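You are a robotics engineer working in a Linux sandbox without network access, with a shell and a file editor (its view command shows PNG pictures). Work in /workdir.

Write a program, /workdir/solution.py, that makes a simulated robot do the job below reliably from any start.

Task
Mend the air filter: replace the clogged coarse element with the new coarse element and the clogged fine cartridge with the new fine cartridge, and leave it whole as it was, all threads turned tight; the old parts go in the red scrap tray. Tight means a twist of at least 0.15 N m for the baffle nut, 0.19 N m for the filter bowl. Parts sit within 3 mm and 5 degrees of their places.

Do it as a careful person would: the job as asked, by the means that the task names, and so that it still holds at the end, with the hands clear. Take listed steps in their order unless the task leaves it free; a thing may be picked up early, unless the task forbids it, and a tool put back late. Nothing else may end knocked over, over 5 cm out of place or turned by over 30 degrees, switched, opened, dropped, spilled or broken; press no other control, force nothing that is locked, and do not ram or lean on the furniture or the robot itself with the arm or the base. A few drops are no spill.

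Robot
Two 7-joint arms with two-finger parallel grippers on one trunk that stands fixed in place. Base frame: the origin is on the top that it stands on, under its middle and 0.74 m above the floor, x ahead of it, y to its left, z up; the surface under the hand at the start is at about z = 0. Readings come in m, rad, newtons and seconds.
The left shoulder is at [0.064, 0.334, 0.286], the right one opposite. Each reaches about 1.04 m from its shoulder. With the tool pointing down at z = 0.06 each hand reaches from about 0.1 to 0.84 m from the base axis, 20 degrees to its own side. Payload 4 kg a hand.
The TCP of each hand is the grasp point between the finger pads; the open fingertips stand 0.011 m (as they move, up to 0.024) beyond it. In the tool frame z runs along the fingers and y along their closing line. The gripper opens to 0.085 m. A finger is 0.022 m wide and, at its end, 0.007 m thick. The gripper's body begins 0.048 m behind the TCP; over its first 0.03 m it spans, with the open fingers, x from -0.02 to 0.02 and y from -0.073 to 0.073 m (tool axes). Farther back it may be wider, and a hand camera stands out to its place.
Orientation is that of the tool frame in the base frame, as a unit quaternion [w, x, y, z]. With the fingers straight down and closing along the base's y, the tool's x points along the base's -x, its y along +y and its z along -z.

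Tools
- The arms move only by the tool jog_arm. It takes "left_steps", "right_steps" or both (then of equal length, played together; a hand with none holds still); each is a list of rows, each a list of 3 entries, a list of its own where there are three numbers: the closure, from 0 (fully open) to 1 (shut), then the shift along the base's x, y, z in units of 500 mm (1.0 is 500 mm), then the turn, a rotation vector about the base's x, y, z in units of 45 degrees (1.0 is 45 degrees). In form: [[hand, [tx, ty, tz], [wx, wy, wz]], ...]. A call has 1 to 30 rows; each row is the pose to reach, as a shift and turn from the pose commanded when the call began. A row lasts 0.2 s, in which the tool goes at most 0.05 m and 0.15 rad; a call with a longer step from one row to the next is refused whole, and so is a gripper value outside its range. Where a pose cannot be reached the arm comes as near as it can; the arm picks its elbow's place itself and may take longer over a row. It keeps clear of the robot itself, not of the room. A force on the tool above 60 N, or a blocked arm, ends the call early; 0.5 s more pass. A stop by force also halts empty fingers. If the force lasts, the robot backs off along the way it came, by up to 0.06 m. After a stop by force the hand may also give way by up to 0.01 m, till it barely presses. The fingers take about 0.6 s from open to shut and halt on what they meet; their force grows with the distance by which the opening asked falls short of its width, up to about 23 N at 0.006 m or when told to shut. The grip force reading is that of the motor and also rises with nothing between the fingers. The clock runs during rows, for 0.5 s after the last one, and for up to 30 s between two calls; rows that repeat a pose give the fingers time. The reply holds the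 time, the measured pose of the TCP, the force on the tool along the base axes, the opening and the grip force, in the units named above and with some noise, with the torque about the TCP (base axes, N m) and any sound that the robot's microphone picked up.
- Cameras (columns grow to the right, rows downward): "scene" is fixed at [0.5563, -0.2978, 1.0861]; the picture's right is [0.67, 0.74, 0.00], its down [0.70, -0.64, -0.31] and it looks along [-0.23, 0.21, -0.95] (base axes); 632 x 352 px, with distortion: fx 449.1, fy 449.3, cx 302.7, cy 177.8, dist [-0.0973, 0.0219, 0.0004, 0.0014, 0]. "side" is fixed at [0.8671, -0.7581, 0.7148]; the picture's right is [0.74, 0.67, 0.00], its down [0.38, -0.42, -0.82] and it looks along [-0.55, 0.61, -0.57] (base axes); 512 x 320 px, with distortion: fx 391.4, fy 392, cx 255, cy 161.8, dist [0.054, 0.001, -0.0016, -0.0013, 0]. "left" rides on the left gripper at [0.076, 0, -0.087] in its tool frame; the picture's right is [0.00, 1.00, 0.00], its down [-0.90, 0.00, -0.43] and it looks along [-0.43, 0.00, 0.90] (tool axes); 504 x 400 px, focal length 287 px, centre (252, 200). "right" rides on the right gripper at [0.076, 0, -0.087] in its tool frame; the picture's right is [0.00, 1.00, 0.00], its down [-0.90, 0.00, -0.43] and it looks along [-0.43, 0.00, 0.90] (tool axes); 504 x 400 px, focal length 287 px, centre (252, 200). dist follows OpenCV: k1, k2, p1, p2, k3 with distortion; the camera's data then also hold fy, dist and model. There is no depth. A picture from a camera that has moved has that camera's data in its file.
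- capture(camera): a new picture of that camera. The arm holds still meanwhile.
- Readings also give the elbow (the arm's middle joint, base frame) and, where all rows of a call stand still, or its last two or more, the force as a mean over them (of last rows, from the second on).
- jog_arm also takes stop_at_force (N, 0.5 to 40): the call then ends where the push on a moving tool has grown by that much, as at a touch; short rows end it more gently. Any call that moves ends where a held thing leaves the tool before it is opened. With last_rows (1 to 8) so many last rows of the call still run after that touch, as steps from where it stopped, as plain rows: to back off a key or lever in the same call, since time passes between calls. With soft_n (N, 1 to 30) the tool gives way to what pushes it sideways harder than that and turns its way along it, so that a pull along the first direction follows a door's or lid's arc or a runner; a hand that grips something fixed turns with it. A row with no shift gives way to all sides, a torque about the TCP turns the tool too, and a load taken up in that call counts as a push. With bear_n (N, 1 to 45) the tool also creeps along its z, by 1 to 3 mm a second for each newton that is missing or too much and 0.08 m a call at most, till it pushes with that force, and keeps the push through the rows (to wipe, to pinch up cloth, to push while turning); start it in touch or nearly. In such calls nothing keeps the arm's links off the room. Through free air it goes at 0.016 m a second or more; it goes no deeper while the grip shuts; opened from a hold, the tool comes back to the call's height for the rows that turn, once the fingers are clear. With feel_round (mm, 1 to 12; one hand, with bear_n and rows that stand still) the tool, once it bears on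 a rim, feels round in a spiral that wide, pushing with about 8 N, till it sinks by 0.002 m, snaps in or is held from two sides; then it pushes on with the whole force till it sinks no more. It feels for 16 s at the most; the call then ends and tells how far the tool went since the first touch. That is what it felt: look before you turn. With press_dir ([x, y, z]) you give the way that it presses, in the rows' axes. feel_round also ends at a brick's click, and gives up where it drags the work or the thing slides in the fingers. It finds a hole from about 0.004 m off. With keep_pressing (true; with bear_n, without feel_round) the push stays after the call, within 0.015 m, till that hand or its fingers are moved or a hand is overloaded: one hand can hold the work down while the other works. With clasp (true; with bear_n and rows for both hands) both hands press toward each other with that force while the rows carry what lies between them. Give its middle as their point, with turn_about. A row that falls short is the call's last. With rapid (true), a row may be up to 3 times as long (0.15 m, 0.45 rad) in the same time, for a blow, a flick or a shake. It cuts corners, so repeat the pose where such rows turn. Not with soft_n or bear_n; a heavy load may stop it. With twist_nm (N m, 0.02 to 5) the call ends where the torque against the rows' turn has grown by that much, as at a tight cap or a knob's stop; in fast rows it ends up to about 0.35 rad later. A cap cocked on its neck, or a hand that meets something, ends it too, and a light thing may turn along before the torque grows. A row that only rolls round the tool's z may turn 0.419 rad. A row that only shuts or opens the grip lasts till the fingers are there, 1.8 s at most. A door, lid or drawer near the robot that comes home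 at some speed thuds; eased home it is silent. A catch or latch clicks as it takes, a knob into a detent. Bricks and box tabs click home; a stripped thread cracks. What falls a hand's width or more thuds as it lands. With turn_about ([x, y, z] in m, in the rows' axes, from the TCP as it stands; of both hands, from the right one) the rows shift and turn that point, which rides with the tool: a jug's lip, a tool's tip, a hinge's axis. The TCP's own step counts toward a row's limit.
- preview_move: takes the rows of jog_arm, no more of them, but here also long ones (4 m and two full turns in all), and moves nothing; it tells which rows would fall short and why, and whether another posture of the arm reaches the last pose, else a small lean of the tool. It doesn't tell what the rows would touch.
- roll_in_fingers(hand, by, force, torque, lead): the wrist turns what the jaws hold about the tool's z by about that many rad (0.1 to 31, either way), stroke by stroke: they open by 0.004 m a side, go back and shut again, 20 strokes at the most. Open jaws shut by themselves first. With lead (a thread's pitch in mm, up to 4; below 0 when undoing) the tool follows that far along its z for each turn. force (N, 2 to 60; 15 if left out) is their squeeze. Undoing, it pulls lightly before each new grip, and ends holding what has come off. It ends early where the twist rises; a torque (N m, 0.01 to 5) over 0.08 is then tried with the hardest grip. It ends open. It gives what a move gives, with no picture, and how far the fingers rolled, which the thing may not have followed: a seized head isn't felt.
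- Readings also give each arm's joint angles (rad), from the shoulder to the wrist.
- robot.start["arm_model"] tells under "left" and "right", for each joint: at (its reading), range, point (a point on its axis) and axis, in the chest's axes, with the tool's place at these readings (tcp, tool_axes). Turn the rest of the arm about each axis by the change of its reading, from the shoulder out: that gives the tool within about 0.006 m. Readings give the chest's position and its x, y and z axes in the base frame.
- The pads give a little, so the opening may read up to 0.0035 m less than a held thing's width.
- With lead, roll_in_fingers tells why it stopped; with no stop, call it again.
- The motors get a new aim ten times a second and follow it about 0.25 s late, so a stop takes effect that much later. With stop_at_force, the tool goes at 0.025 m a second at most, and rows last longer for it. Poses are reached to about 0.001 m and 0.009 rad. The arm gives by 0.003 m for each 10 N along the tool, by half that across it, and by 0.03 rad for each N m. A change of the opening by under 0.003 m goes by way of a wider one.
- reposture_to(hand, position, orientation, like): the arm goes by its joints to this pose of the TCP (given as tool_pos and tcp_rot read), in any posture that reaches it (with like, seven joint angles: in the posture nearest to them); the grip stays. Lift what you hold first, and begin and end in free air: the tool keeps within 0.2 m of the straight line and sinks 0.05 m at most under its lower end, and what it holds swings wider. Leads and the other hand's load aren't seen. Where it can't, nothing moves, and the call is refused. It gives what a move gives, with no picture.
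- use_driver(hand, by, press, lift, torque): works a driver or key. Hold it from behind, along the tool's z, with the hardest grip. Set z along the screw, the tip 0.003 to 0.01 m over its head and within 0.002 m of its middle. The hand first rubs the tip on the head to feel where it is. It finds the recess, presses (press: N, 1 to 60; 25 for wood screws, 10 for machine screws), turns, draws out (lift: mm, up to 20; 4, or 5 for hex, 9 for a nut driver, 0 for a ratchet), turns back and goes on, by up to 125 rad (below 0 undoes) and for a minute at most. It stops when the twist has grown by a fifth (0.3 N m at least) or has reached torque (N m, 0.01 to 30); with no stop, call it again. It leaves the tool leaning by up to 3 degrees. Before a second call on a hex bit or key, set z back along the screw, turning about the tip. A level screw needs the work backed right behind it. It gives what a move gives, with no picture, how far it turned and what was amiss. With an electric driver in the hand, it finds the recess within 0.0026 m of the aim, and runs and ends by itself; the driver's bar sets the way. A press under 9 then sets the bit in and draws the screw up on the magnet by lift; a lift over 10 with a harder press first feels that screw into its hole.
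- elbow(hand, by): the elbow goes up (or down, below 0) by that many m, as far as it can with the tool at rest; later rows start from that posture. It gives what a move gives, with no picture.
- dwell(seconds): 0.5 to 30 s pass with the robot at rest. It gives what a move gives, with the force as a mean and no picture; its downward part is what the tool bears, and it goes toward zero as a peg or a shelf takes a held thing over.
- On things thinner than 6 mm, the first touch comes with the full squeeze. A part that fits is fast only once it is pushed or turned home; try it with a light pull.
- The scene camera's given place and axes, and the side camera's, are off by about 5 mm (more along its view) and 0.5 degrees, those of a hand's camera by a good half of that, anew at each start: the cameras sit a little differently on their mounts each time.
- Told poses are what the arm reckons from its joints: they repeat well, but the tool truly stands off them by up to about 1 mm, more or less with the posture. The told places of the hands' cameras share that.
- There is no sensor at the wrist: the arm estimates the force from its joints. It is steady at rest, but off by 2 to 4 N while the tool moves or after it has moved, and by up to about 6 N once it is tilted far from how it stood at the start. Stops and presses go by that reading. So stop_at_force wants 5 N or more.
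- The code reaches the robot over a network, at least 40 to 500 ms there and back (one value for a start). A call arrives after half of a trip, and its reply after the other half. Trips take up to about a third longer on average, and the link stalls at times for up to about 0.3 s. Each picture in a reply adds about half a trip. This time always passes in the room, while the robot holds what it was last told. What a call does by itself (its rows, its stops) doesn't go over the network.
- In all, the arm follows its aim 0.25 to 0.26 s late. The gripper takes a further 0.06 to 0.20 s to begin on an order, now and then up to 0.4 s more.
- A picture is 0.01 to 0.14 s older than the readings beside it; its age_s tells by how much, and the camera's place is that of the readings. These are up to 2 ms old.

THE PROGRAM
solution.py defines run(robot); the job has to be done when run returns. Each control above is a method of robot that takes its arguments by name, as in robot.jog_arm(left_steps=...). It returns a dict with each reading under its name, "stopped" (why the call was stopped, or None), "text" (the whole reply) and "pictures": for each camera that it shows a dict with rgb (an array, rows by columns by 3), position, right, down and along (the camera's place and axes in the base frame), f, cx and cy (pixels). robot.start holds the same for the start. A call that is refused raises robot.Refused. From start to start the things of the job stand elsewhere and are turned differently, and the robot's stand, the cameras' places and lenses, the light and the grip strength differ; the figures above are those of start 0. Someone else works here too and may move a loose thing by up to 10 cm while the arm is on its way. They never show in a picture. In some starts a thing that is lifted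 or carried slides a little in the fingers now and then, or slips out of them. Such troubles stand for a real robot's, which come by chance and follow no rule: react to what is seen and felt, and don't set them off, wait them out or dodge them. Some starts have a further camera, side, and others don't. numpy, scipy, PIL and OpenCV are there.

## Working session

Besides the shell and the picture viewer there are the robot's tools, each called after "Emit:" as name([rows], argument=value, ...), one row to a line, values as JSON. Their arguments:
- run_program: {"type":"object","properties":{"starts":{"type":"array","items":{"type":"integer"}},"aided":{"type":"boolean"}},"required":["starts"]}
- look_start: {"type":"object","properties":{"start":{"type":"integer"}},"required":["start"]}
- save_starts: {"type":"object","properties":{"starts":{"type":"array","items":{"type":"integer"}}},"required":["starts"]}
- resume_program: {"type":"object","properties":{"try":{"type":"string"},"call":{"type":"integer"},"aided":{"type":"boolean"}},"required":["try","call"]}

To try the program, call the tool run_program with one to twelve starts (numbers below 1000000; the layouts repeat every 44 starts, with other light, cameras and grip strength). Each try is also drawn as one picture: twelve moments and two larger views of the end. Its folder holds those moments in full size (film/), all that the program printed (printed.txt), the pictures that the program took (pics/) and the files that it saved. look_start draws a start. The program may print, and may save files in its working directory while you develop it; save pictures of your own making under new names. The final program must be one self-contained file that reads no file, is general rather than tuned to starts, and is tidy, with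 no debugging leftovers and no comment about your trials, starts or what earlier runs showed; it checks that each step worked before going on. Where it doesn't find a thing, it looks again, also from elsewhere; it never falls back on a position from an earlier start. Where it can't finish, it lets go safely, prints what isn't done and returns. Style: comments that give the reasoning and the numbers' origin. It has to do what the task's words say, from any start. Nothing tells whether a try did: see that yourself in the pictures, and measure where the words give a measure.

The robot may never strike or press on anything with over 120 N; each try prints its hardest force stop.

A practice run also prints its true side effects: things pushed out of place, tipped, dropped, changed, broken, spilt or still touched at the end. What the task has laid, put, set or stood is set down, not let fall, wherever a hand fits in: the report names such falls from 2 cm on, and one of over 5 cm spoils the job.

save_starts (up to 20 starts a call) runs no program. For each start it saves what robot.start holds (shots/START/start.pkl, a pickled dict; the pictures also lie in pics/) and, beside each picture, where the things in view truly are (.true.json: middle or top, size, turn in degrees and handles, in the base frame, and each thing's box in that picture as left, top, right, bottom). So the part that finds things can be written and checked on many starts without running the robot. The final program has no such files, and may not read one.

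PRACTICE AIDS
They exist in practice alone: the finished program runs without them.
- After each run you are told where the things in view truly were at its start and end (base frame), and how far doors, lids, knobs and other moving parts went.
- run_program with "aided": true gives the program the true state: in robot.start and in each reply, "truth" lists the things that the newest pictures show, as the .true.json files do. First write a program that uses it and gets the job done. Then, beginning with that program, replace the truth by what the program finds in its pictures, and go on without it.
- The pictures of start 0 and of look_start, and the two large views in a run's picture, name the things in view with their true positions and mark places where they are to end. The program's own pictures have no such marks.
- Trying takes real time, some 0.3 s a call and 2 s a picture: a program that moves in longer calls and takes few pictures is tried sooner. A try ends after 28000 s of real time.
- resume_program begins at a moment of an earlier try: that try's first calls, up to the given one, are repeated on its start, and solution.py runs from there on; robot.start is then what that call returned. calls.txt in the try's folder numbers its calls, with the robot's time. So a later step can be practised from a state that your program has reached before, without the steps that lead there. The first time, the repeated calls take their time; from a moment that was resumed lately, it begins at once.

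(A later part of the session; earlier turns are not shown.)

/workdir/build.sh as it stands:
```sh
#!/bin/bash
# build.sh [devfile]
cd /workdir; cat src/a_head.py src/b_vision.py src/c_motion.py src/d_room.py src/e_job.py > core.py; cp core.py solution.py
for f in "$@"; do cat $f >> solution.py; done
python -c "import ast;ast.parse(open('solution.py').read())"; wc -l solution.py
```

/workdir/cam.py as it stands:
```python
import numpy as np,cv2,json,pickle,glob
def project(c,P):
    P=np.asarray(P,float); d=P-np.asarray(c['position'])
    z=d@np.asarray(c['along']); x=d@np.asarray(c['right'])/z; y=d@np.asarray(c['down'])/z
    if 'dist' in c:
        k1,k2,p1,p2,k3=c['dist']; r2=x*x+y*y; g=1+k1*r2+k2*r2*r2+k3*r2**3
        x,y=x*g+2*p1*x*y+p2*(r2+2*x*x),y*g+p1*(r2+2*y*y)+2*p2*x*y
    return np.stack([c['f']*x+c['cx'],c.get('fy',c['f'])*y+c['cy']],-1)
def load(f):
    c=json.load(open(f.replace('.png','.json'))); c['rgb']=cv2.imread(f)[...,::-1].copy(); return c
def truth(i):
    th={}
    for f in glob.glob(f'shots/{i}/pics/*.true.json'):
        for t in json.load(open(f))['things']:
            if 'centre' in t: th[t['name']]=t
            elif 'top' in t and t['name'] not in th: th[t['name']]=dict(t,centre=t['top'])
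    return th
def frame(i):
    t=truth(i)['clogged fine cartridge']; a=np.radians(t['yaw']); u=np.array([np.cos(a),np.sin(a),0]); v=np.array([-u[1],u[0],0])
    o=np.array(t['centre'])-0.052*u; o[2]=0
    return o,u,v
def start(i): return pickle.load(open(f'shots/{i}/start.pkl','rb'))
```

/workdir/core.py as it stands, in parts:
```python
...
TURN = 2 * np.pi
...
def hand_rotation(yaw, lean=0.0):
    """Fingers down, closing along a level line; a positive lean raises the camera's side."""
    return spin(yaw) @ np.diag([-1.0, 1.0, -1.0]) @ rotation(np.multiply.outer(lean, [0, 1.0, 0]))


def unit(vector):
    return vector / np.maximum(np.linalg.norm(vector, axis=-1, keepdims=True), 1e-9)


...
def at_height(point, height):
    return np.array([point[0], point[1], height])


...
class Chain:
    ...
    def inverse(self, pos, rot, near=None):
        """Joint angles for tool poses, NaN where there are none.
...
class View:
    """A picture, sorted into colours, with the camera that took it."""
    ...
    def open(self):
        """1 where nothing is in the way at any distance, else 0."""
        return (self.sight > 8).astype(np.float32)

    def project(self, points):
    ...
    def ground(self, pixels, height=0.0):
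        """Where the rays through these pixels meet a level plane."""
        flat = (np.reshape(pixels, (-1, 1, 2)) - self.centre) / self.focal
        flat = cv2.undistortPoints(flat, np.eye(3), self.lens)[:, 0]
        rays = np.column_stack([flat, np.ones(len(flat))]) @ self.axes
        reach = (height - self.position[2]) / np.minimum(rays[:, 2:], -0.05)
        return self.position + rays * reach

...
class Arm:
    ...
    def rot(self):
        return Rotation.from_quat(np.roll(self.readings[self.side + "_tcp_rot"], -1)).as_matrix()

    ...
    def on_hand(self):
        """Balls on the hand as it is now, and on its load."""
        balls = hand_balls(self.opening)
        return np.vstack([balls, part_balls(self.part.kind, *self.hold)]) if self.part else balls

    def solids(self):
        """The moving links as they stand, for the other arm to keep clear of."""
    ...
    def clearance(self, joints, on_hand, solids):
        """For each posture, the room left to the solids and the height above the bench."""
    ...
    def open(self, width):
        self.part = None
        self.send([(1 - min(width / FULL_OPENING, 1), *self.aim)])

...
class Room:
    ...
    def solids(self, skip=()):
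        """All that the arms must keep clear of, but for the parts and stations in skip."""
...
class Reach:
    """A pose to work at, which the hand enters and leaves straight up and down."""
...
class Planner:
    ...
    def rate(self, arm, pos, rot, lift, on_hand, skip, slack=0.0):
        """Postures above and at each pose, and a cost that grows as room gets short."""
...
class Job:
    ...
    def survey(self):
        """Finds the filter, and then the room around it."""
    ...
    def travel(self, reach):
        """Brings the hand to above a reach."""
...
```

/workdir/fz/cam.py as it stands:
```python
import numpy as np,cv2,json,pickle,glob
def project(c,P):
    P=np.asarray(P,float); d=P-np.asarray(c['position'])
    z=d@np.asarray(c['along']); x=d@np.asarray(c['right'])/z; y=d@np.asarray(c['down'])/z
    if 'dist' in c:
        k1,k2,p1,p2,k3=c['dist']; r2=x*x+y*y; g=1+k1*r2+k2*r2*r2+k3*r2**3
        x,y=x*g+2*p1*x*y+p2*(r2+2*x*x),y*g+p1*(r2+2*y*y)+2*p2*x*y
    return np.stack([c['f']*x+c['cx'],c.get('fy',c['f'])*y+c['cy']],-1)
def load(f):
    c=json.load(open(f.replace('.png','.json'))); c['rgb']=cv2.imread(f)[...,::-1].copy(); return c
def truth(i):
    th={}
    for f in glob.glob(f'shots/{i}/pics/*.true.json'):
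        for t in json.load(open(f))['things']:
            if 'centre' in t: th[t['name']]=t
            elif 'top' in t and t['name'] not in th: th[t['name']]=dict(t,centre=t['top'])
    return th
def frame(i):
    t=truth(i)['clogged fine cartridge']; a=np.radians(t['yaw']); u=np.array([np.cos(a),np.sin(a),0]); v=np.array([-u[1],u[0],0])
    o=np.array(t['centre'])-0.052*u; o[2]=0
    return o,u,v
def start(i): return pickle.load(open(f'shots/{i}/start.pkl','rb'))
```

View /workdir/v/m.png

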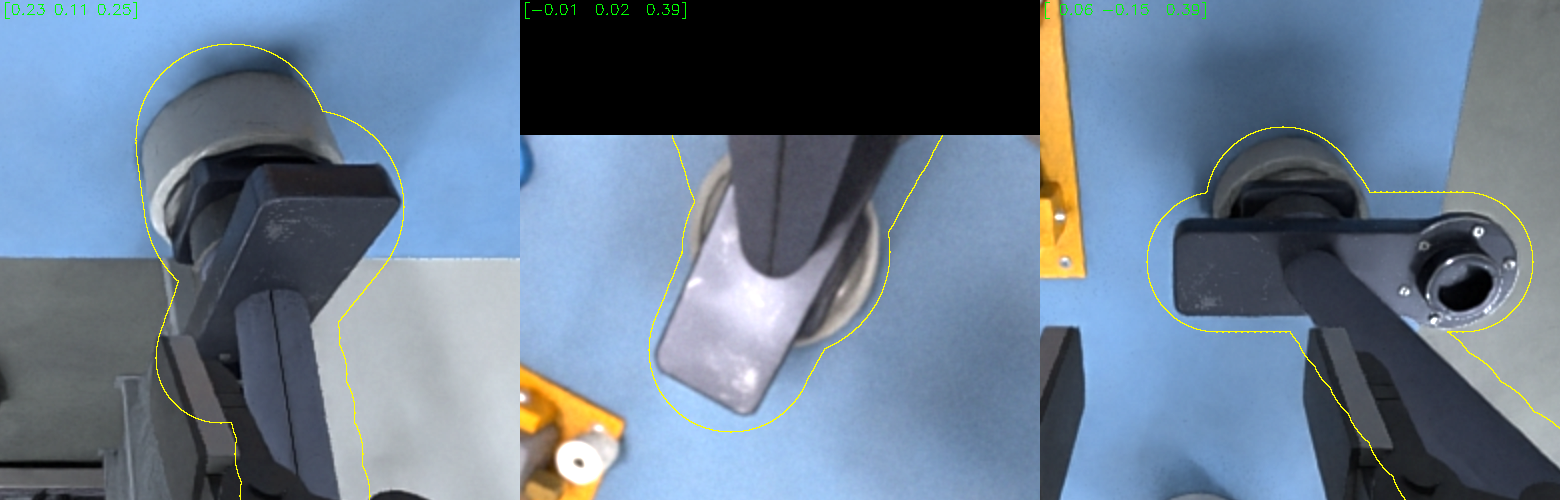

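```bash
cd /workdir && cat > mastv2.py <<'E'
import cam,numpy as np,cv2
from core import *
fs=['runs/031_start2201/pics/479_left.png','runs/030_start32/pics/328_left.png','runs/031_start2201/pics/451_left.png']
V=[View(cam.load(f)) for f in fs]; c=np.array([0,0,0.08])
def ray(k,x,y):
    v=V[k]; u=(2*v.project(c)).astype(int); px=np.array([x-520*k-260+u[0],y-250+u[1]])/2.-0.25
    return v.position,unit(v.ground(px)[0]-v.position)
def tri(*o):
    A=0;b=0
    for k,x,y in o: p,d=ray(k,x,y); M=np.eye(3)-np.outer(d,d); A=A+M; b=b+M@p
    return np.linalg.solve(A,b).round(4)
print('front +y top',tri((0,255,197),(1,752,417),(2,1175,318)), tri((0,255,197),(1,655,365),(2,1175,318)))
print('front -y top',tri((0,402,196),(1,655,365),(2,1173,230)), tri((0,402,196),(1,752,417),(2,1173,230)))
print(tri((0,255,197),(1,752,417),(2,1173,230)),tri((0,402,196),(1,655,365),(2,1175,318)),tri((0,255,197),(1,655,365),(2,1173,230)),tri((0,402,196),(1,752,417),(2,1175,318)))
tiles=[]
for f,v in zip(fs,V):
    im=cv2.resize(cam.load(f)['rgb'][...,::-1],None,fx=2,fy=2); im=np.clip(im*1.6,0,255).astype(np.uint8)
    def poly(P,col): cv2.polylines(im,[(2*v.project(P)+0.5).astype(np.int32)],True,col)
    a=np.linspace(0,TURN,40)
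    for z in (0,0.05): poly(np.c_[0.05*np.cos(a),0.05*np.sin(a),0*a+z],(0,255,255))
    for z in (0.094,0.111): poly(np.array([[0.073,0.028,z],[0.073,-0.028,z],[-0.12,-0.028,z],[-0.12,0.028,z]]),(0,0,255))
    u=(2*v.project(c)).astype(int)+400; tiles.append(cv2.copyMakeBorder(im,400,400,400,400,0)[u[1]-250:u[1]+250,u[0]-260:u[0]+260])
cv2.imwrite('v/m.png',np.hstack(tiles))
E
python mastv2.py
```

```text
front +y top [0.0718 0.0274 0.1082] [0.0699 0.0078 0.1184]
front -y top [ 0.0721 -0.0255  0.1076] [ 0.0746 -0.0053  0.1059]
[0.0694 0.0115 0.087 ] [ 0.0743 -0.0089  0.131 ] [ 0.0676 -0.0082  0.0945] [0.077  0.0109 0.1259]
```

View /workdir/v/m.png

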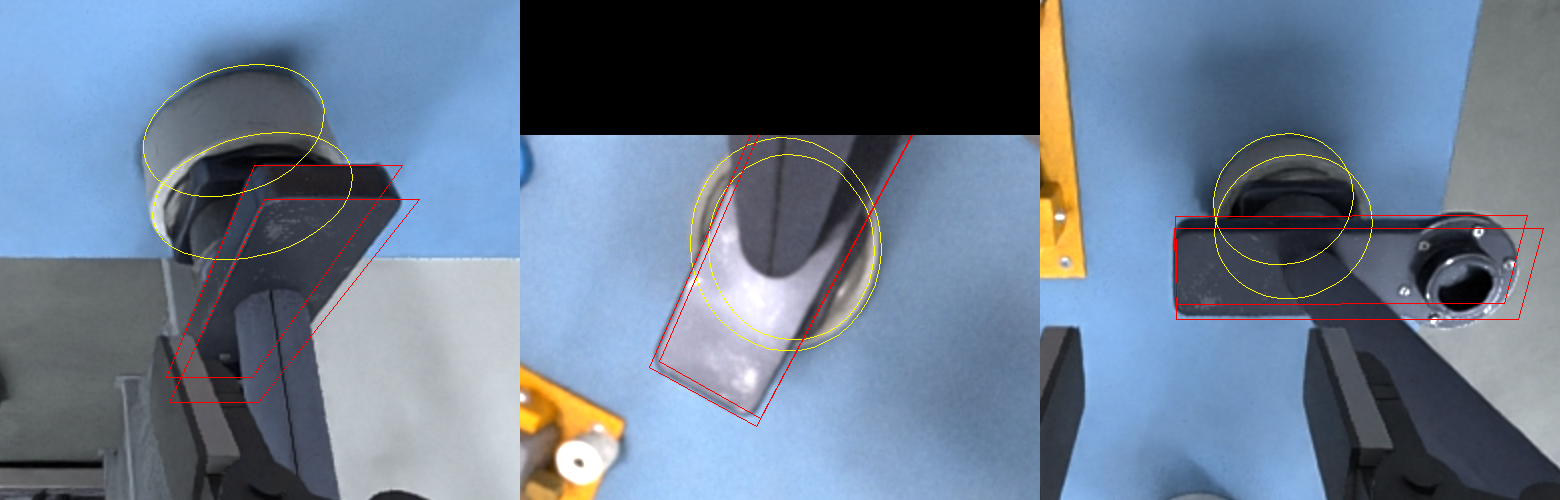

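```bash
cd /workdir && cat > dev_prev.py <<'E'


class PJob(Job):
    def run(s):
        s.survey(); arm = s.arms[1]; r = s.robot
        for name, p0, yaw, lean, d in (('front y-close', (0.17, 0, 0.03), np.pi, 0, (-0.14, 0, 0)), ('front cam away', (0.17, 0, 0.03), 0, 0, (-0.14, 0, 0)), ('front lean', (0.17, 0, 0.03), 0, 0.8, (-0.14, 0, 0)),
                                       ('side', (0.03, -0.16, 0.03), np.pi / 2, 0, (0, 0.13, 0)), ('side lean', (0.0, -0.16, 0.03), np.pi / 2, -0.5, (0, 0.13, 0)),
                                       ('column', (0.12, 0.16, 0.03), -np.pi / 2, 0.0, (-0.06, 0.14, 0)), ('column', (0.12, 0.16, 0.03), np.pi / 2, -0.7, (-0.06, 0.14, 0))):
            for arm in s.arms:
                p0 = np.array(p0); rot = hand_rotation(np.array([yaw]), lean); hi = at_height(p0, 0.2)
                post, cost = s.planner.rate(arm, hi, rot, 0.0, arm.on_hand(), ())
                if not np.isfinite(cost[0]): continue
                try: s.travel(Reach(arm, hi, rot[0], 0.0, arm.opening, post[0], 0))
                except Setback as e: print(name, arm.side, e); continue
                arm.open(0.03)
                rows = [[arm.closure, ((p0 + k / 14 * np.array(d) - arm.aim[0]) / 0.5).tolist(), [0, 0, 0]] for k in range(15)]
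                t = r.preview_move(**{arm.side + '_steps': rows})['text']
                pos = p0 + np.linspace(0, 1, 15)[:, None] * d; q = arm.chain.inverse(pos, rot[0], arm.joints)
                ok = np.isfinite(q).all(axis=1)
                print(name, arm.side, 'tool z', rot[0][:, 2].round(2), '\n  model', (1000 * arm.clearance(q[ok], arm.on_hand(), s.planner.solids(arm))[0]).round().astype(int).tolist(), '\n  ', t[:420].replace('\n', ' '))
                break
def run(robot): PJob(robot).run()
E
./build.sh dev_prev.py
```

```text
2142 solution.py
```

Emit:
run_program(starts=[34], aided=true)

```text
start 34: the program ran to its end; ended at 46 s after 18 calls; force stops 0; side effects: none; picture: runs/032_start34/film.png
truly, at the start (base frame, m): new coarse element middle [0.484, -0.198, 0.017], turned 151.0 degrees; new fine cartridge middle [0.41, 0.038, 0.028], turned -19.0 degrees; baffle nut middle [0.318, -0.1, 0.102], turned 0.0 degrees; filter bowl middle [0.318, -0.1, 0.109], turned 0.0 degrees; filter bowl middle [0.422, -0.1, 0.109], turned 0.0 degrees; clogged coarse element middle [0.318, -0.1, 0.079], turned 0.0 degrees; clogged fine cartridge middle [0.422, -0.1, 0.09], turned 0.0 degrees; red scrap tray top [0.63, -0.095, 0.004], turned 0.0 degrees; filter leaflet middle [0.372, 0.241, 0.133], turned 15.0 degrees
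truly, at the end (base frame, m): new coarse element middle [0.484, -0.198, 0.017], turned 151.0 degrees; new fine cartridge middle [0.41, 0.038, 0.028], turned -19.0 degrees; baffle nut middle [0.318, -0.1, 0.102], turned 0.0 degrees; filter bowl middle [0.318, -0.1, 0.109], turned 0.0 degrees; filter bowl middle [0.422, -0.1, 0.109], turned 0.0 degrees; clogged coarse element middle [0.318, -0.1, 0.079], turned 0.0 degrees; clogged fine cartridge middle [0.422, -0.1, 0.09], turned 0.0 degrees; red scrap tray top [0.63, -0.095, 0.004], turned 0.0 degrees; filter leaflet middle [0.372, 0.241, 0.133], turned 15.0 degrees; parts bin middle [-0.09, 0.3, 0.063], turned 3.0 degrees
front y-close left tool z [ 0.  0. -1.] 
  model [23, 14, 5, -4, -12, -19, -25, -29, -31, -31, -34, -39, -42, -46, -44] 
   left hand would fall short: row 12, 13, 14, 15 (row 12: the arm would meet the robot's body; short by 0.01 m and 0.0 rad; no clear posture reaches the last pose from here)
front cam away left tool z [ 0.  0. -1.] 
  model [-13, -21, -27, -31, -33, -33, -33, -33, -37, -46, -44, -39, -42, -52, -44] 
   left hand would fall short: row 8, 9, 10, 11, 12, 13, 14, 15 (row 8: the arm would meet the robot's body; short by 0.008 m and 0.0 rad; no clear posture reaches the last pose from here)
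side left tool z [ 0.  0. -1.] 
  model [23, 26, 26, 25, 24, 17, 9, 1, -7, -15, -21, -26, -30, -36, -44] 
   left hand would fall short: row 12, 13, 14, 15 (row 12: the arm would meet the robot's body; short by 0.009 m and 0.0 rad; no clear posture reaches the last pose from here)
column right the right arm has no free way to [0.12 0.16 0.2 ]
column left tool z [ 0.    0.64 -0.76] 
  model [-15, -13, -10, -7, -6, -4, -3, -1, 0, 1, -6, -15, -24, -30, -34] 
   left hand would fall short: row 12, 13, 14, 15 (row 12: the arm would meet the robot's body; short by 0.004 m and 0.0 rad; no clear posture reaches the last pose from here)
```

```bash
cd /workdir; ls; wc -l src/*.py; cat build.sh; cat src/a_head.py
```

```text
build.sh
cam.py
core.py
ctx.sh
dev_collect.py
dev_drop.py
dev_flip.py
dev_log.py
dev_prev.py
dr.sh
ds.py
ed.py
f1.txt
f2.txt
fuzz.py
fuzz1.txt
fz
good_029.py
lay.py
lib0.py
mastv.py
mastv2.py
mock.py
mock1.txt
mock2.txt
mos.py
ov.py
ov2.py
pic.py
pics
roll.py
rollv.py
rp.py
runs
rv.py
sh.sh
shots
solution.py
src
src_v1
start0
stat.py
t1.py
t2.py
t_box.py
t_cls.py
t_col.py
t_crop.py
t_det.py
t_head.py
t_map.py
t_p.py
t_part.py
t_pl.py
t_pl2.py
t_route.py
t_scene.py
t_show.py
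v
vis.py
   295 src/a_head.py
   339 src/b_vision.py
   341 src/c_motion.py
   484 src/d_room.py
   661 src/e_job.py
  2120 total
#!/bin/bash
# build.sh [devfile]
cd /workdir; cat src/a_head.py src/b_vision.py src/c_motion.py src/d_room.py src/e_job.py > core.py; cp core.py solution.py
for f in "$@"; do cat $f >> solution.py; done
python -c "import ast;ast.parse(open('solution.py').read())"; wc -l solution.py
"""Service a two-stage air filter with a two-armed robot.

The fixed cameras give a rough map of the bench, a hand camera refines each place just before the
hand goes there, and touch gives the last millimetre. All lengths are in metres, all angles in
radians. The sizes of parts, furniture and robot were measured in pictures and by touch.
"""
import itertools
from contextlib import suppress
from dataclasses import dataclass, field, replace

import cv2
import numpy as np
from scipy.sparse.csgraph import dijkstra
from scipy.spatial.transform import Rotation

UP = np.array([0.0, 0.0, 1.0])
TURN = 2 * np.pi
FULL_OPENING = 0.085
MOST_SLIDE = 0.014  # a load that touches down this much early may just have slid in the fingers
HOVER = 0.135       # with the TCP this high the fingers clear any loose part, wherever it has gone

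PLATE = np.array([0.125, 0.055, 0.005])     # half length, half width, thickness
STATION_OFFSET = 0.052                      # from the plate's middle to either filter
HOUSING_TOP = 0.062
TRAY = np.array([0.085, 0.065, 0.035])      # half length, half width, height
TRAY_FLOOR = 0.004
BIN = np.array([0.075, 0.118, 0.125])       # the yellow parts bin, likewise
CAMERA = np.array([0.076, 0, -0.087])       # a hand camera's place in the tool frame
LEAFLET = np.array([0.21, 0.153, 0.265])    # half width, how far its face leans back, height


@dataclass(frozen=True)
class Kind:
    """What a kind of part is like. All are round, so a foot point and an axis give their pose."""
    radius: float
    height: float
    width: float            # the opening that the fingers read when they hold it
    grip: float             # the TCP's height above its foot when it is held
    seat: float             # its foot's height when it is fitted
    shape: tuple            # the cylinders that a camera sees: (radius, from, to)
    reversible: bool        # whether its ends are alike
    pitch: float = 0.0      # of its thread, if it has one
    travel: float = 0.0     # from where the thread takes to where it is home
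    twists: tuple = ()      # tightening torques in N m: the one aimed at, then ones that will do


# The fingertips reach 0.023 m past the TCP. The grips keep them above the bench for the flat nut,
# above the neck for the inserts and above the collar for a bowl. Of the clear bowls only the collar
# and the drain plug show. The twists are twice what the job asks, then a fifth more than it asks.
BOWL = Kind(0.0255, 0.094, 0.0485, 0.054, HOUSING_TOP, ((0.0255, 0, 0.018), (0.007, 0.075, 0.087)),
            False, 0.002, 0.004, (0.38, 0.3, 0.23))
NUT = Kind(0.0155, 0.013, 0.0307, 0.0265, 0.096, ((0.0155, 0, 0.013),),
           True, 0.001, 0.006, (0.3, 0.24, 0.18))
ELEMENT = Kind(0.013, 0.034, 0.0257, 0.04, HOUSING_TOP, ((0.013, 0, 0.034),), True)
CARTRIDGE = Kind(0.014, 0.055, 0.028, 0.044, HOUSING_TOP, ((0.014, 0, 0.055),), False)


@dataclass(eq=False)
class Part:
    name: str
    kind: Kind
    colours: tuple              # the one that tells it apart, then any other that it has
    station: "Station"
    place: str                  # "filter", "bench", "hand", "tray" or "lost"
    foot: np.ndarray = None     # for a lost part, where it was last known to be
    axis: np.ndarray = field(default_factory=UP.copy)
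    rise: float = 0.0           # how far up its thread the turns so far should have brought it
    fallen: bool = False        # whether it has slipped from the fingers and not been held since
    crowded: bool = False       # whether its neighbours have to make room for the hand
    sure: bool = True           # whether it is known which of its ends is the foot
    misses: list = field(default_factory=list)      # places where it seemed to be, and was not

    @property
    def middle(self):
        return self.foot + self.axis * self.kind.height / 2

    @property
    def anchor(self):
        """The middle of the piece of it that shows best."""
        return self.foot + self.axis * np.mean(self.kind.shape[0][1:])

    @property
    def upright(self):
        return self.axis[2] > 0.9

    @property
    def lying(self):
        return abs(self.axis[2]) < 0.5

    def span(self, rot):
        """The opening at which the fingers of a hand so turned hold it: end to end, or across."""
        return self.kind.height if abs(self.axis @ rot[:, 1]) > 0.7 else self.kind.width

    def hold(self, pos, rot):
        """Its foot and axis in the tool frame, once the pads have centred it and lined it up."""
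        middle, axis = (self.middle - pos) @ rot * (1, 0, 1), self.axis @ rot
        axis = unit(axis * ((0, 1, 0) if abs(axis[1]) > 0.7 else (1, 0, 1)))
        return middle - axis * self.kind.height / 2, axis

    def turn_over(self):
        self.foot, self.axis = self.foot + self.axis * self.kind.height, -self.axis


@dataclass(eq=False)
class Station:
    """One of the two filters on the plate."""
    side: int                   # the end of the plate that it is on
    pin: tuple                  # radius and top of the stud or spigot in its middle
    centre: np.ndarray = None
    felt: bool = False          # whether the centre was found by touch, not only seen
    arm: "Arm" = None


class Setback(Exception):
    """A step did not work; the caller may try again in another way."""


# ------------------------------------------------------------------------------------ geometry

def rotation(vector):
    return Rotation.from_rotvec(vector).as_matrix()


def rotation_vector(matrix):
    return Rotation.from_matrix(matrix).as_rotvec()


def spin(angle):
    """Rotation (or a stack of rotations) about the vertical."""
    return rotation(np.multiply.outer(angle, UP))


def hand_rotation(yaw, lean=0.0):
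    """Fingers down, closing along a level line; a positive lean raises the camera's side."""
    return spin(yaw) @ np.diag([-1.0, 1.0, -1.0]) @ rotation(np.multiply.outer(lean, [0, 1.0, 0]))


def unit(vector):
    return vector / np.maximum(np.linalg.norm(vector, axis=-1, keepdims=True), 1e-9)


def frame_along(axis):
    """A right-handed frame whose z is the given axis."""
    side = unit(np.cross(UP if abs(axis[2]) < 0.9 else [1.0, 0, 0], axis))
    return np.stack([side, np.cross(axis, side), axis], axis=1)


def grid(*ranges):
    return np.array(list(itertools.product(*ranges)), float)


def at_height(point, height):
    return np.array([point[0], point[1], height])


def placed(poses, points):
    """Points given in a thing's own frame, for each of its poses (x, y, yaw) on the bench."""
    poses = np.atleast_2d(poses)
    shift = np.pad(poses[:, :2], ((0, 0), (0, 1)))
    return np.atleast_2d(points) @ spin(poses[:, 2]).transpose(0, 2, 1) + shift[:, None]


def rectangle(half_x, half_y, height, count=12):
    along = np.linspace(-1, 1, count)
    rim = np.vstack([grid(along, (-1, 1)), grid((-1, 1), along[1:-1])])
    return np.column_stack([rim * [half_x, half_y], np.full(len(rim), height)])


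def climb(score, start, step, halvings=4):
    """Pattern search for the best score near start. Returns the score and where it is."""
    best, step = np.array(start, float), np.array(step, float)
    moves = grid(*[(0, -1, 1) if size else (0,) for size in step])
    for _ in range(halvings + 1):
        for _ in range(12):
            scores = score(best + moves * step)
            choice = np.argmax(scores)
            best += moves[choice] * step
            if choice == 0:
                break
        step /= 2
    return scores[choice], best


class Chain:
    """One arm's kinematics, for many postures at once."""

    def __init__(self, start, side):
        model = start["arm_model"][side]
        chest, origin = np.array(start["chest axes"]).T, np.array(start["chest position"])
        self.zero = np.array(model["at"])
        self.low, self.high = np.array(model["range"]).T
        self.points = np.array(model["point"]) @ chest.T + origin
        self.axes = unit(np.array(model["axis"]) @ chest.T)
        self.tcp = chest @ model["tcp"] + origin
        self.rot = rotation(rotation_vector(chest @ np.array(model["tool_axes"]).T))
        self.skews = [np.cross(np.eye(3), axis) for axis in self.axes]

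    def forward(self, joints):
        """The TCP, the tool's axes, and each joint's point and axis."""
        change = (np.atleast_2d(joints) - self.zero)[:, :, None, None]
        rot, shift = np.tile(np.eye(3), (len(change), 1, 1)), np.zeros((len(change), 3))
        points, axes = [], []
        for k, skew in enumerate(self.skews):
            points.append(rot @ self.points[k] + shift)
            axes.append(rot @ self.axes[k])
            rot = rot @ (np.eye(3) + np.sin(change[:, k]) * skew
                         + (1 - np.cos(change[:, k])) * (skew @ skew))
            shift = points[-1] - rot @ self.points[k]
        return rot @ self.tcp + shift, rot @ self.rot, np.stack(points, 1), np.stack(axes, 1)

    def inverse(self, pos, rot, near=None):
        """Joint angles for tool poses, NaN where there are none.

        The third joint, which swings the elbow, is held: at zero (elbow up) or as in near.
        """
        pos, rot = np.reshape(pos, (-1, 3)), np.reshape(rot, (-1, 3, 3))
        count = max(len(pos), len(rot))
        pos, rot = np.broadcast_to(pos, (count, 3)), np.broadcast_to(rot, (count, 3, 3))
        if near is None:
            joints = np.tile([0, 0.6, 0, 1.8, 0, 0.74, 0], (count, 1))
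            out = pos - 0.3 * rot[:, :, 2] - self.points[0]
            joints[:, 0] = np.arctan2(out[:, 1], out[:, 0]) * np.sign(self.axes[0, 2])
            twist = self.forward(joints)[1].transpose(0, 2, 1) @ rot
            sense = np.sign(self.axes[6] @ self.rot[:, 2])
            joints[:, 6] = sense * np.arctan2(twist[:, 1, 0] - twist[:, 0, 1],
                                              twist[:, 0, 0] + twist[:, 1, 1])
        else:
            joints = np.array(np.broadcast_to(near, (count, 7)))
        for _ in range(25):
            tcp, tool, points, axes = self.forward(joints)
            error = np.hstack([pos - tcp, 0.3 * rotation_vector(rot @ tool.transpose(0, 2, 1))])
            if np.abs(error).max() < 1e-4:
                break
            slopes = np.concatenate([np.cross(axes, tcp[:, None] - points), 0.3 * axes], axis=2)
            slopes[:, 2] = 0
            step = np.linalg.solve(slopes @ slopes.transpose(0, 2, 1) + 1e-4 * np.eye(7),
                                   slopes @ error[..., None])[..., 0]
            joints += step / np.maximum(1, 2 * np.abs(step).max(axis=1, keepdims=True))
        if near is None:
            joints = (joints + np.pi) % TURN - np.pi
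        joints[np.abs(error).max(axis=1) > 1e-3] = np.nan
        return joints

    def usable(self, joints, slack=1.0):
        """Whether postures keep off the joints' ends.

        The wrist's roll gets the widest berth: near its end the arm swings the elbow out instead.
        """
        berth = slack * np.array([0.15, 0.1, 0, 0.03, 0.9, 0.1, 0.6])
        stretch = slack * np.array([0, 0, 0, 0.2, 0, 0, 0])
        return ((joints > self.low + berth + stretch) & (joints < self.high - berth)).all(axis=-1)


def hand_balls(opening):
    """The hand as balls (x, y, z, radius) in the tool frame; the first twelve are the fingers."""
    tip = np.interp(opening, [0.03, 0.05, 0.07, 0.085], [0.023, 0.0205, 0.016, 0.011])
    knuckle = np.interp(opening, [0, 0.085], [0.032, 0.075])
    sides = (-1, 1)
    balls = [(x * 0.006, y * (opening / 2 + 0.0065), tip - back, 0.0065)
             for back in (0.006, 0.018, 0.030) for x in sides for y in sides]
    balls += [(x * 0.007, y * (reach - 0.014), z, 0.014) for x in sides for y in sides
              for reach, z in ((knuckle, -0.028), (knuckle / 2 + 0.036, -0.052), (0.068, -0.076))]
    balls += [(0, y * 0.02, -0.068, 0.022) for y in sides]                          # palm
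    balls += [(0, 0, z, 0.04) for z in (-0.115, -0.15, -0.19, -0.23, -0.27)]        # body
    balls += [(0.08, 0, -0.095, 0.023), (0.05, 0, -0.1, 0.02), (-0.04, 0, -0.097, 0.023)]  # camera
    balls += [(0.056, y, -0.15, 0.026) for y in (-0.025, 0, 0.025)]                 # wrist camera
    return np.array(balls)


def link_balls(points):
    """Centres and radii of balls along the upper arm and the forearm."""
    share = np.linspace(0, 1, 8)[:, None]
    upper = points[:, None, 1] + share[1:] * (points[:, None, 3] - points[:, None, 1])
    fore = points[:, None, 3] + share[1:] * (points[:, None, 5] - points[:, None, 3])
    return np.concatenate([upper, fore], axis=1), np.repeat([0.06, 0.055], 7)


def arm_balls(chain, joints, on_hand):
    """Centres (for each posture) and radii of the balls on the hand, then those of the links."""
    tcp, rot, points, _ = chain.forward(joints)
    centres, radii = link_balls(points)
    hand = on_hand[:, :3] @ rot.transpose(0, 2, 1) + tcp[:, None]
    return np.concatenate([hand, centres], axis=1), np.concatenate([on_hand[:, 3], radii])


# The robot's mast as rods (one end, the other end, radius): its foot, bracket, pole and head.
MAST = [((0, 0, 0), (0, 0, 0.05), 0.055), ((-0.09, 0, 0.095), (0.05, 0, 0.095), 0.04),
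        ((0, 0, 0.11), (-0.155, 0, 0.74), 0.027), ((-0.15, 0, 0.78), (-0.12, 0, 0.86), 0.055)]


def column(chain):
    """An arm's column and shoulder, as rods."""
    shoulder = at_height(chain.points[0], chain.points[1, 2])
    return [(at_height(shoulder, 0), shoulder, 0.049), (shoulder - 0.05 * UP, shoulder, 0.064)]
```

```bash
cd /workdir; cat src/c_motion.py
```

```text
# -------------------------------------------------------------------------------------- solids
# A solid is (middle, axes, half sizes, padding, whether its cross section is round).

def box(middle, half, axes, pad):
    return middle, axes, half, pad, False


def block(pose, middle, half, pad, tip=0.0):
    """A box that is given in the frame of a thing on the bench."""
    return box(placed(pose, middle)[0, 0], half, spin(pose[2]) @ rotation([tip, 0, 0]), pad)


def rod(one, other, radius):
    one, other = np.array(one, float), np.array(other, float)
    half = (0, 0, np.linalg.norm(other - one) / 2)
    return (one + other) / 2, frame_along(unit(other - one)), half, radius, False


def drum(foot, axis, radius, height, pad):
    return foot + axis * height / 2, frame_along(axis), (radius, radius, height / 2), pad, True


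def gaps(solids, centres, radii):
    """Each ball's distance to the nearest solid; below zero inside of one."""
    middle, axes, half, pad, is_round = (np.array(item, np.float32) for item in zip(*solids))
    points = np.reshape(centres, (-1, 3)).astype(np.float32)
    x, y, z = (np.abs(points @ axes[:, :, k].T - (middle * axes[:, :, k]).sum(axis=1))
               for k in range(3))
    is_round = is_round > 0
    x[:, is_round] = np.hypot(x[:, is_round], y[:, is_round])
    y[:, is_round] = 0
    x, y, z = x - half[:, 0], y - half[:, 1], z - half[:, 2]
    outside = np.sqrt(np.maximum(x, 0) ** 2 + np.maximum(y, 0) ** 2 + np.maximum(z, 0) ** 2)
    inside = np.minimum(np.maximum(np.maximum(x, y), z), 0)
    return (outside + inside - pad).min(axis=1).reshape(np.shape(centres)[:-1]) - radii


def part_balls(kind, foot, axis):
    """A held part as three rings of balls."""
    size = min(kind.radius / 3, kind.height / 2)
    angle, height = grid(np.arange(6) * TURN / 6, np.linspace(size, kind.height - size, 3)).T
    ring = kind.radius - size
    local = np.column_stack([ring * np.cos(angle), ring * np.sin(angle), height])
    return np.column_stack([local @ frame_along(axis).T + foot, np.full(len(local), size)])


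TUCKED = np.array([-0.35, 0, 2.05, 0, 1.44])    # joints 2 to 6 of an arm that can swing past the mast


def route(chain, start, goal, on_hand, clearance, laden):
    """Postures that lead from start to goal with room to spare, or None.

    This is a lazy road map in joint space: the cheapest way through a set of postures is tested leg
    by leg, and legs that fail are struck out. A load is carried low, so that it cannot fall far.
    """
    ends = np.array([start, goal])
    end_balls = arm_balls(chain, ends, on_hand)[0]
    end_gaps = clearance(ends)

    def free(joints):
        # Two centimetres of room are wanted; less will do close to an end that has less itself.
        balls = arm_balls(chain, joints, on_hand)[0]
        away = np.linalg.norm(balls[:, None] - end_balls, axis=-1).max(axis=-1)
        return clearance(joints) > np.minimum(0.02, (end_gaps + 0.2 * away).min(axis=1)) - 0.003

    def leg_free(one, other):
        balls = arm_balls(chain, np.linspace(one, other, 5), on_hand)[0]
        length = np.linalg.norm(np.diff(balls, axis=0), axis=-1).sum(axis=0).max()
        return free(np.linspace(one, other, int(length / 0.02) + 3)).all()

    if end_gaps[1] < -0.003:
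        return None
    if leg_free(start, goal):
        return [goal]
    pos, rot = chain.forward(ends)[:2]
    raised = [chain.inverse(pos + lift * UP, rot, ends)
              for lift in (0.03, 0.06, 0.09, 0.13, 0.18, 0.25)]
    chance = np.random.default_rng(0)
    nodes, verdicts = ends, {}
    for count in (0, 80, 300):
        wobble = chance.normal(size=(count, 7)) * [0.4, 0.3, 0, 0.35, 0, 0.15, 0.7]
        wobble[:, 5] -= wobble[:, 1] + wobble[:, 3]     # keeps the tool about as upright as it was
        fresh = start + chance.random((count, 1)) * (goal - start)
        fresh[::2, 1:6] += np.sqrt(chance.random((count // 2, 1))) * (TUCKED - fresh[::2, 1:6])
        fresh = fresh + wobble if count else np.vstack(raised)
        fresh = fresh[chain.usable(fresh, 0.7)]
        nodes = np.vstack([nodes, fresh[free(fresh)]]) if len(fresh) else nodes
        tcp = chain.forward(nodes)[0]
        length = np.linalg.norm(tcp[:, None] - tcp, axis=-1)
        cost = (length * (1 + (4 * (tcp[:, None, 2] + tcp[:, 2]) if laden else 0))
                + 0.1 * np.linalg.norm(nodes[:, None] - nodes, axis=-1) + 0.01)
        for (one, other), verdict in verdicts.items():
            if not verdict:
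                cost[one, other] = cost[other, one] = 0
        for _ in range(400):
            before = dijkstra(cost, indices=1, return_predecessors=True)[1]
            if before[0] < 0:
                break
            path = [0]
            while path[-1] != 1:
                path.append(before[path[-1]])
            for one, other in zip(path, path[1:]):
                if (one, other) not in verdicts:
                    verdicts[one, other] = leg_free(nodes[one], nodes[other])
                if not verdicts[one, other]:
                    cost[one, other] = cost[other, one] = 0
                    break
            else:
                return list(nodes[path[1:]])
    return None


# ----------------------------------------------------------------------------------------- arm

class Slipped(Setback):
    """The fingers have lost what they held."""


class Arm:
    """One arm, moved to poses in the base frame."""

    def __init__(self, robot, side, readings):
        self.robot, self.side, self.readings = robot, side, readings
        self.chain = Chain(robot.start, side)
        self.closure = np.clip(1 - self.opening / FULL_OPENING, 0, 1)
        self.part = None            # what the fingers hold
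        self.hold = None            # its foot and axis in the tool frame
        self.span = 0.0             # the opening at which they took it
        self.aim = self.pos, self.rot

    @property
    def pos(self):
        return np.array(self.readings[self.side + "_tool_pos"])

    @property
    def rot(self):
        return Rotation.from_quat(np.roll(self.readings[self.side + "_tcp_rot"], -1)).as_matrix()

    @property
    def joints(self):
        return np.array(self.readings[self.side + "_joint angles"])

    @property
    def opening(self):
        return self.readings[self.side + "_opening"]

    @property
    def foot(self):
        """Where the foot of the held part is."""
        return self.pos + self.rot @ self.hold[0]

    @property
    def stride(self):
        """The length of a row. A load goes slowly, so that it would not roll far if it fell."""
        return 0.02 if self.part else 0.038

    @property
    def lost_load(self):
        return self.part is not None and self.opening < 0.6 * self.span

    def on_hand(self):
        """Balls on the hand as it is now, and on its load."""
        balls = hand_balls(self.opening)
        return np.vstack([balls, part_balls(self.part.kind, *self.hold)]) if self.part else balls

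    def solids(self):
        """The moving links as they stand, for the other arm to keep clear of."""
        points = self.chain.forward(self.joints)[2][0]
        tip, knuckles, wrist = (self.pos - back * self.rot[:, 2] for back in (0.02, 0.13, 0.31))
        return [rod(points[1], points[3], 0.075), rod(points[3], points[5], 0.07),
                rod(wrist, knuckles, 0.06),
                box(knuckles + 0.03 * self.rot[:, 0], (0.07, 0.05, 0.04), self.rot, 0.015),
                box(tip - 0.02 * self.rot[:, 2], (0.02, 0.075, 0.06), self.rot, 0.015)]

    def clearance(self, joints, on_hand, solids):
        """For each posture, the room left to the solids and the height above the bench."""
        centres, radii = arm_balls(self.chain, joints, on_hand)
        hand = slice(len(on_hand))
        # The arm picks its elbow's place itself, so the elbow needs more room than its size.
        radii[hand.stop:] += 0.005 * (7 - np.abs(np.arange(-6, 8)))
        own = gaps([rod(*item) for item in column(self.chain)], centres[:, hand], radii[hand]).min(axis=1)
        return (np.minimum(gaps(solids, centres, radii).min(axis=1), own - 0.005),
                (centres[..., 2] - radii).min(axis=1))

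    def call(self, tool, expected=None, **arguments):
        """Runs a tool that moves, and tells whether it ended at the expected kind of stop."""
        try:
            reply = getattr(self.robot, tool)(**arguments)
        except self.robot.Refused as refusal:
            raise Setback(f"{tool} was refused: {refusal}")
        self.readings.update(reply)
        stopped = reply["stopped"]
        if stopped or tool != "jog_arm":
            self.aim = self.pos, self.rot
        if self.lost_load or (self.part and "left the tool" in (stopped or "")):
            raise Slipped(f"the {self.part.name} slipped out of the fingers")
        if stopped and not (expected and expected in stopped):
            raise Setback(stopped)
        return bool(stopped)

    def send(self, rows, expected=None, **options):
        """Plays rows of (closure, position, rotation). The robot wants them relative to its aim."""
        pos, rot = self.aim
        steps = [[float(closure), ((to_pos - pos) / 0.5).tolist(),
                  (rotation_vector(to_rot @ rot.T) / (np.pi / 4)).tolist()]
                 for closure, to_pos, to_rot in rows]
        self.closure, self.aim = rows[-1][0], rows[-1][1:]
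        stopped = self.call("jog_arm", expected, **{self.side + "_steps": steps}, **options)
        if np.linalg.norm(self.pos - self.aim[0]) > 0.008 and "bear_n" not in options:
            # An aim that is out of reach is given up by the robot; one that meets resistance is kept.
            if np.linalg.norm(self.readings[self.side + "_contact_force"]) < 8:
                self.aim = self.pos, self.rot
            raise Setback(f"the {self.side} hand fell short of {rows[-1][1].round(3)}")
        return stopped

    def follow(self, poses, **options):
        """Passes through poses, 21 to a call so that no call turns the tool near half round."""
        for first in range(0, len(poses), 21):
            if self.send([(self.closure, *pose) for pose in poses[first:first + 21]], **options):
                return True
        return False

    def line(self, pos, rot):
        """Poses on the straight way from the aim, at most a stride and 0.11 rad apart."""
        from_pos, from_rot = self.aim
        shift, turn = pos - from_pos, rotation_vector(rot @ from_rot.T)
        count = int(max(np.linalg.norm(shift) / self.stride, np.linalg.norm(turn) / 0.11)) + 1
        return [(from_pos + share * shift, rotation(share * turn) @ from_rot)
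                for share in np.arange(1, count + 1) / count]

    def arrive(self):
        """After a move in free air: tells whether the pose is as good as it gets.

        Each move ends up to a millimetre off by chance, so only a larger miss counts in full.
        """
        pos, rot = self.aim
        shift, turn = self.pos - pos, rotation_vector(self.rot @ rot.T)
        exact = np.abs(shift).max() < 0.0012 and np.linalg.norm(turn) < 0.016
        share = 0.3 if exact else 1.0
        self.aim = pos + share * shift, rotation(share * turn) @ rot
        return exact

    def glide(self, pos, rot=None):
        """Goes straight through free air, and makes up for what is missing."""
        rot = self.aim[1] if rot is None else rot
        for _ in range(2):
            self.follow(self.line(pos, rot))
            if self.arrive():
                break

    def probe(self, height, force):
        """Goes slowly up or down to a height. Tells whether a touch ended the move before that."""
        pos, rot = self.aim
        return self.follow(self.line(at_height(pos, height), rot), stop_at_force=force,
                           expected="as much as was asked")

    def rise(self, height):
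        """Goes up towards a height, as far as it can."""
        try:
            self.probe(height, 20)
        except Slipped:
            raise
        except Setback:
            pass

    def drive(self, path, pos, rot, solids):
        """Follows postures to a pose.

        Led by its hand, the arm lets the elbow stray by up to 0.1 m. So it goes by the joints if
        the elbow has strayed already, or is to pass that close to something.
        """
        joints = self.joints
        dense = np.vstack([np.linspace(one, other, 500)
                           for one, other in zip([joints] + path, path)])
        tcp, tool, points, _ = self.chain.forward(dense)
        if abs(joints[2]) > 0.4 or abs(joints[4]) > 1.9 or gaps(solids, points[:, 3], 0.06).min() < 0.1:
            for posture in path:
                tcp, tool = (item[0] for item in self.chain.forward(posture)[:2])
                self.call("reposture_to", hand=self.side, position=tcp.tolist(),
                          orientation=np.roll(Rotation.from_matrix(tool).as_quat(), 1).tolist(),
                          like=posture.tolist())
            return self.glide(pos, rot)
        tcp += np.linspace(self.aim[0] - tcp[0], pos - tcp[-1], len(tcp))   # the model's own error
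        turns = np.linalg.norm(rotation_vector(tool[1:] @ tool[:-1].transpose(0, 2, 1)), axis=1)
        shifts = np.linalg.norm(np.diff(tcp, axis=0), axis=1)
        rows = np.cumsum(np.maximum(shifts / self.stride, turns / 0.1))
        picks = np.searchsorted(rows, np.linspace(0, rows[-1], int(rows[-1]) + 2)[1:-1]) + 1
        self.follow([(tcp[k], tool[k]) for k in picks] + [(pos, rot)])
        if not self.arrive():
            self.glide(pos, rot)

    def rolling(self, pos, rot, angle, rise=0.0, closure=1.0):
        """Rows that roll the upright tool by an angle, rising evenly meanwhile.

        The wrist manages 0.23 rad a row; at any more the arm swings its elbow round to help.
        """
        count = int(abs(angle) / 0.23) + 1
        return [(closure, pos + share * rise * UP, spin(share * angle) @ rot)
                for share in np.arange(1, count + 1) / count]

    def regripping(self, kind, pos, angle):
        """Rows that open a little, roll the hand round the part, let it settle and shut again."""
        rot, loose = self.aim[1], 1 - (kind.width + 0.01) / FULL_OPENING
        rows = [(self.closure, pos, rot), (loose, pos, rot)]
        rows += self.rolling(pos, rot, angle, closure=loose)
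        return rows + [rows[-1], (1.0, *rows[-1][1:])]

    def regrip(self, part, pos, angle):
        self.send(self.regripping(part.kind, pos, angle))
        self.check_grip(part)

    def roll_to(self, rot):
        """The roll about the vertical from the aim to this rotation."""
        return rotation_vector(rot @ self.aim[1].T)[2]

    def press(self, force, **options):
        """Pushes along the tool with a force, and takes the push off again."""
        if not self.send([(1.0, *self.aim)] * 6, "sank and bears", bear_n=force, **options):
            # The push stays in the robot's aim: the arm gives by 0.3 mm for each newton.
            self.aim = self.pos - 0.0003 * force * UP, self.aim[1]
            self.send([(1.0, self.pos, self.aim[1])])

    def open(self, width):
        self.part = None
        self.send([(1 - min(width / FULL_OPENING, 1), *self.aim)])

    def check_grip(self, part):
        if abs(self.opening - part.span(self.rot)) > 0.005:
            raise Setback(f"the fingers shut to {self.opening:.3f} m, not on the {part.name}")

    def shut(self, part):
        self.send([(1.0, *self.aim)])
        self.check_grip(part)

    def carry(self, part):
        """Notes that the fingers hold a part, and how."""
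        self.part, part.place, part.fallen, part.crowded = part, "hand", False, False
        self.hold, self.span = part.hold(self.pos, self.rot), self.opening
        part.misses.clear()
```

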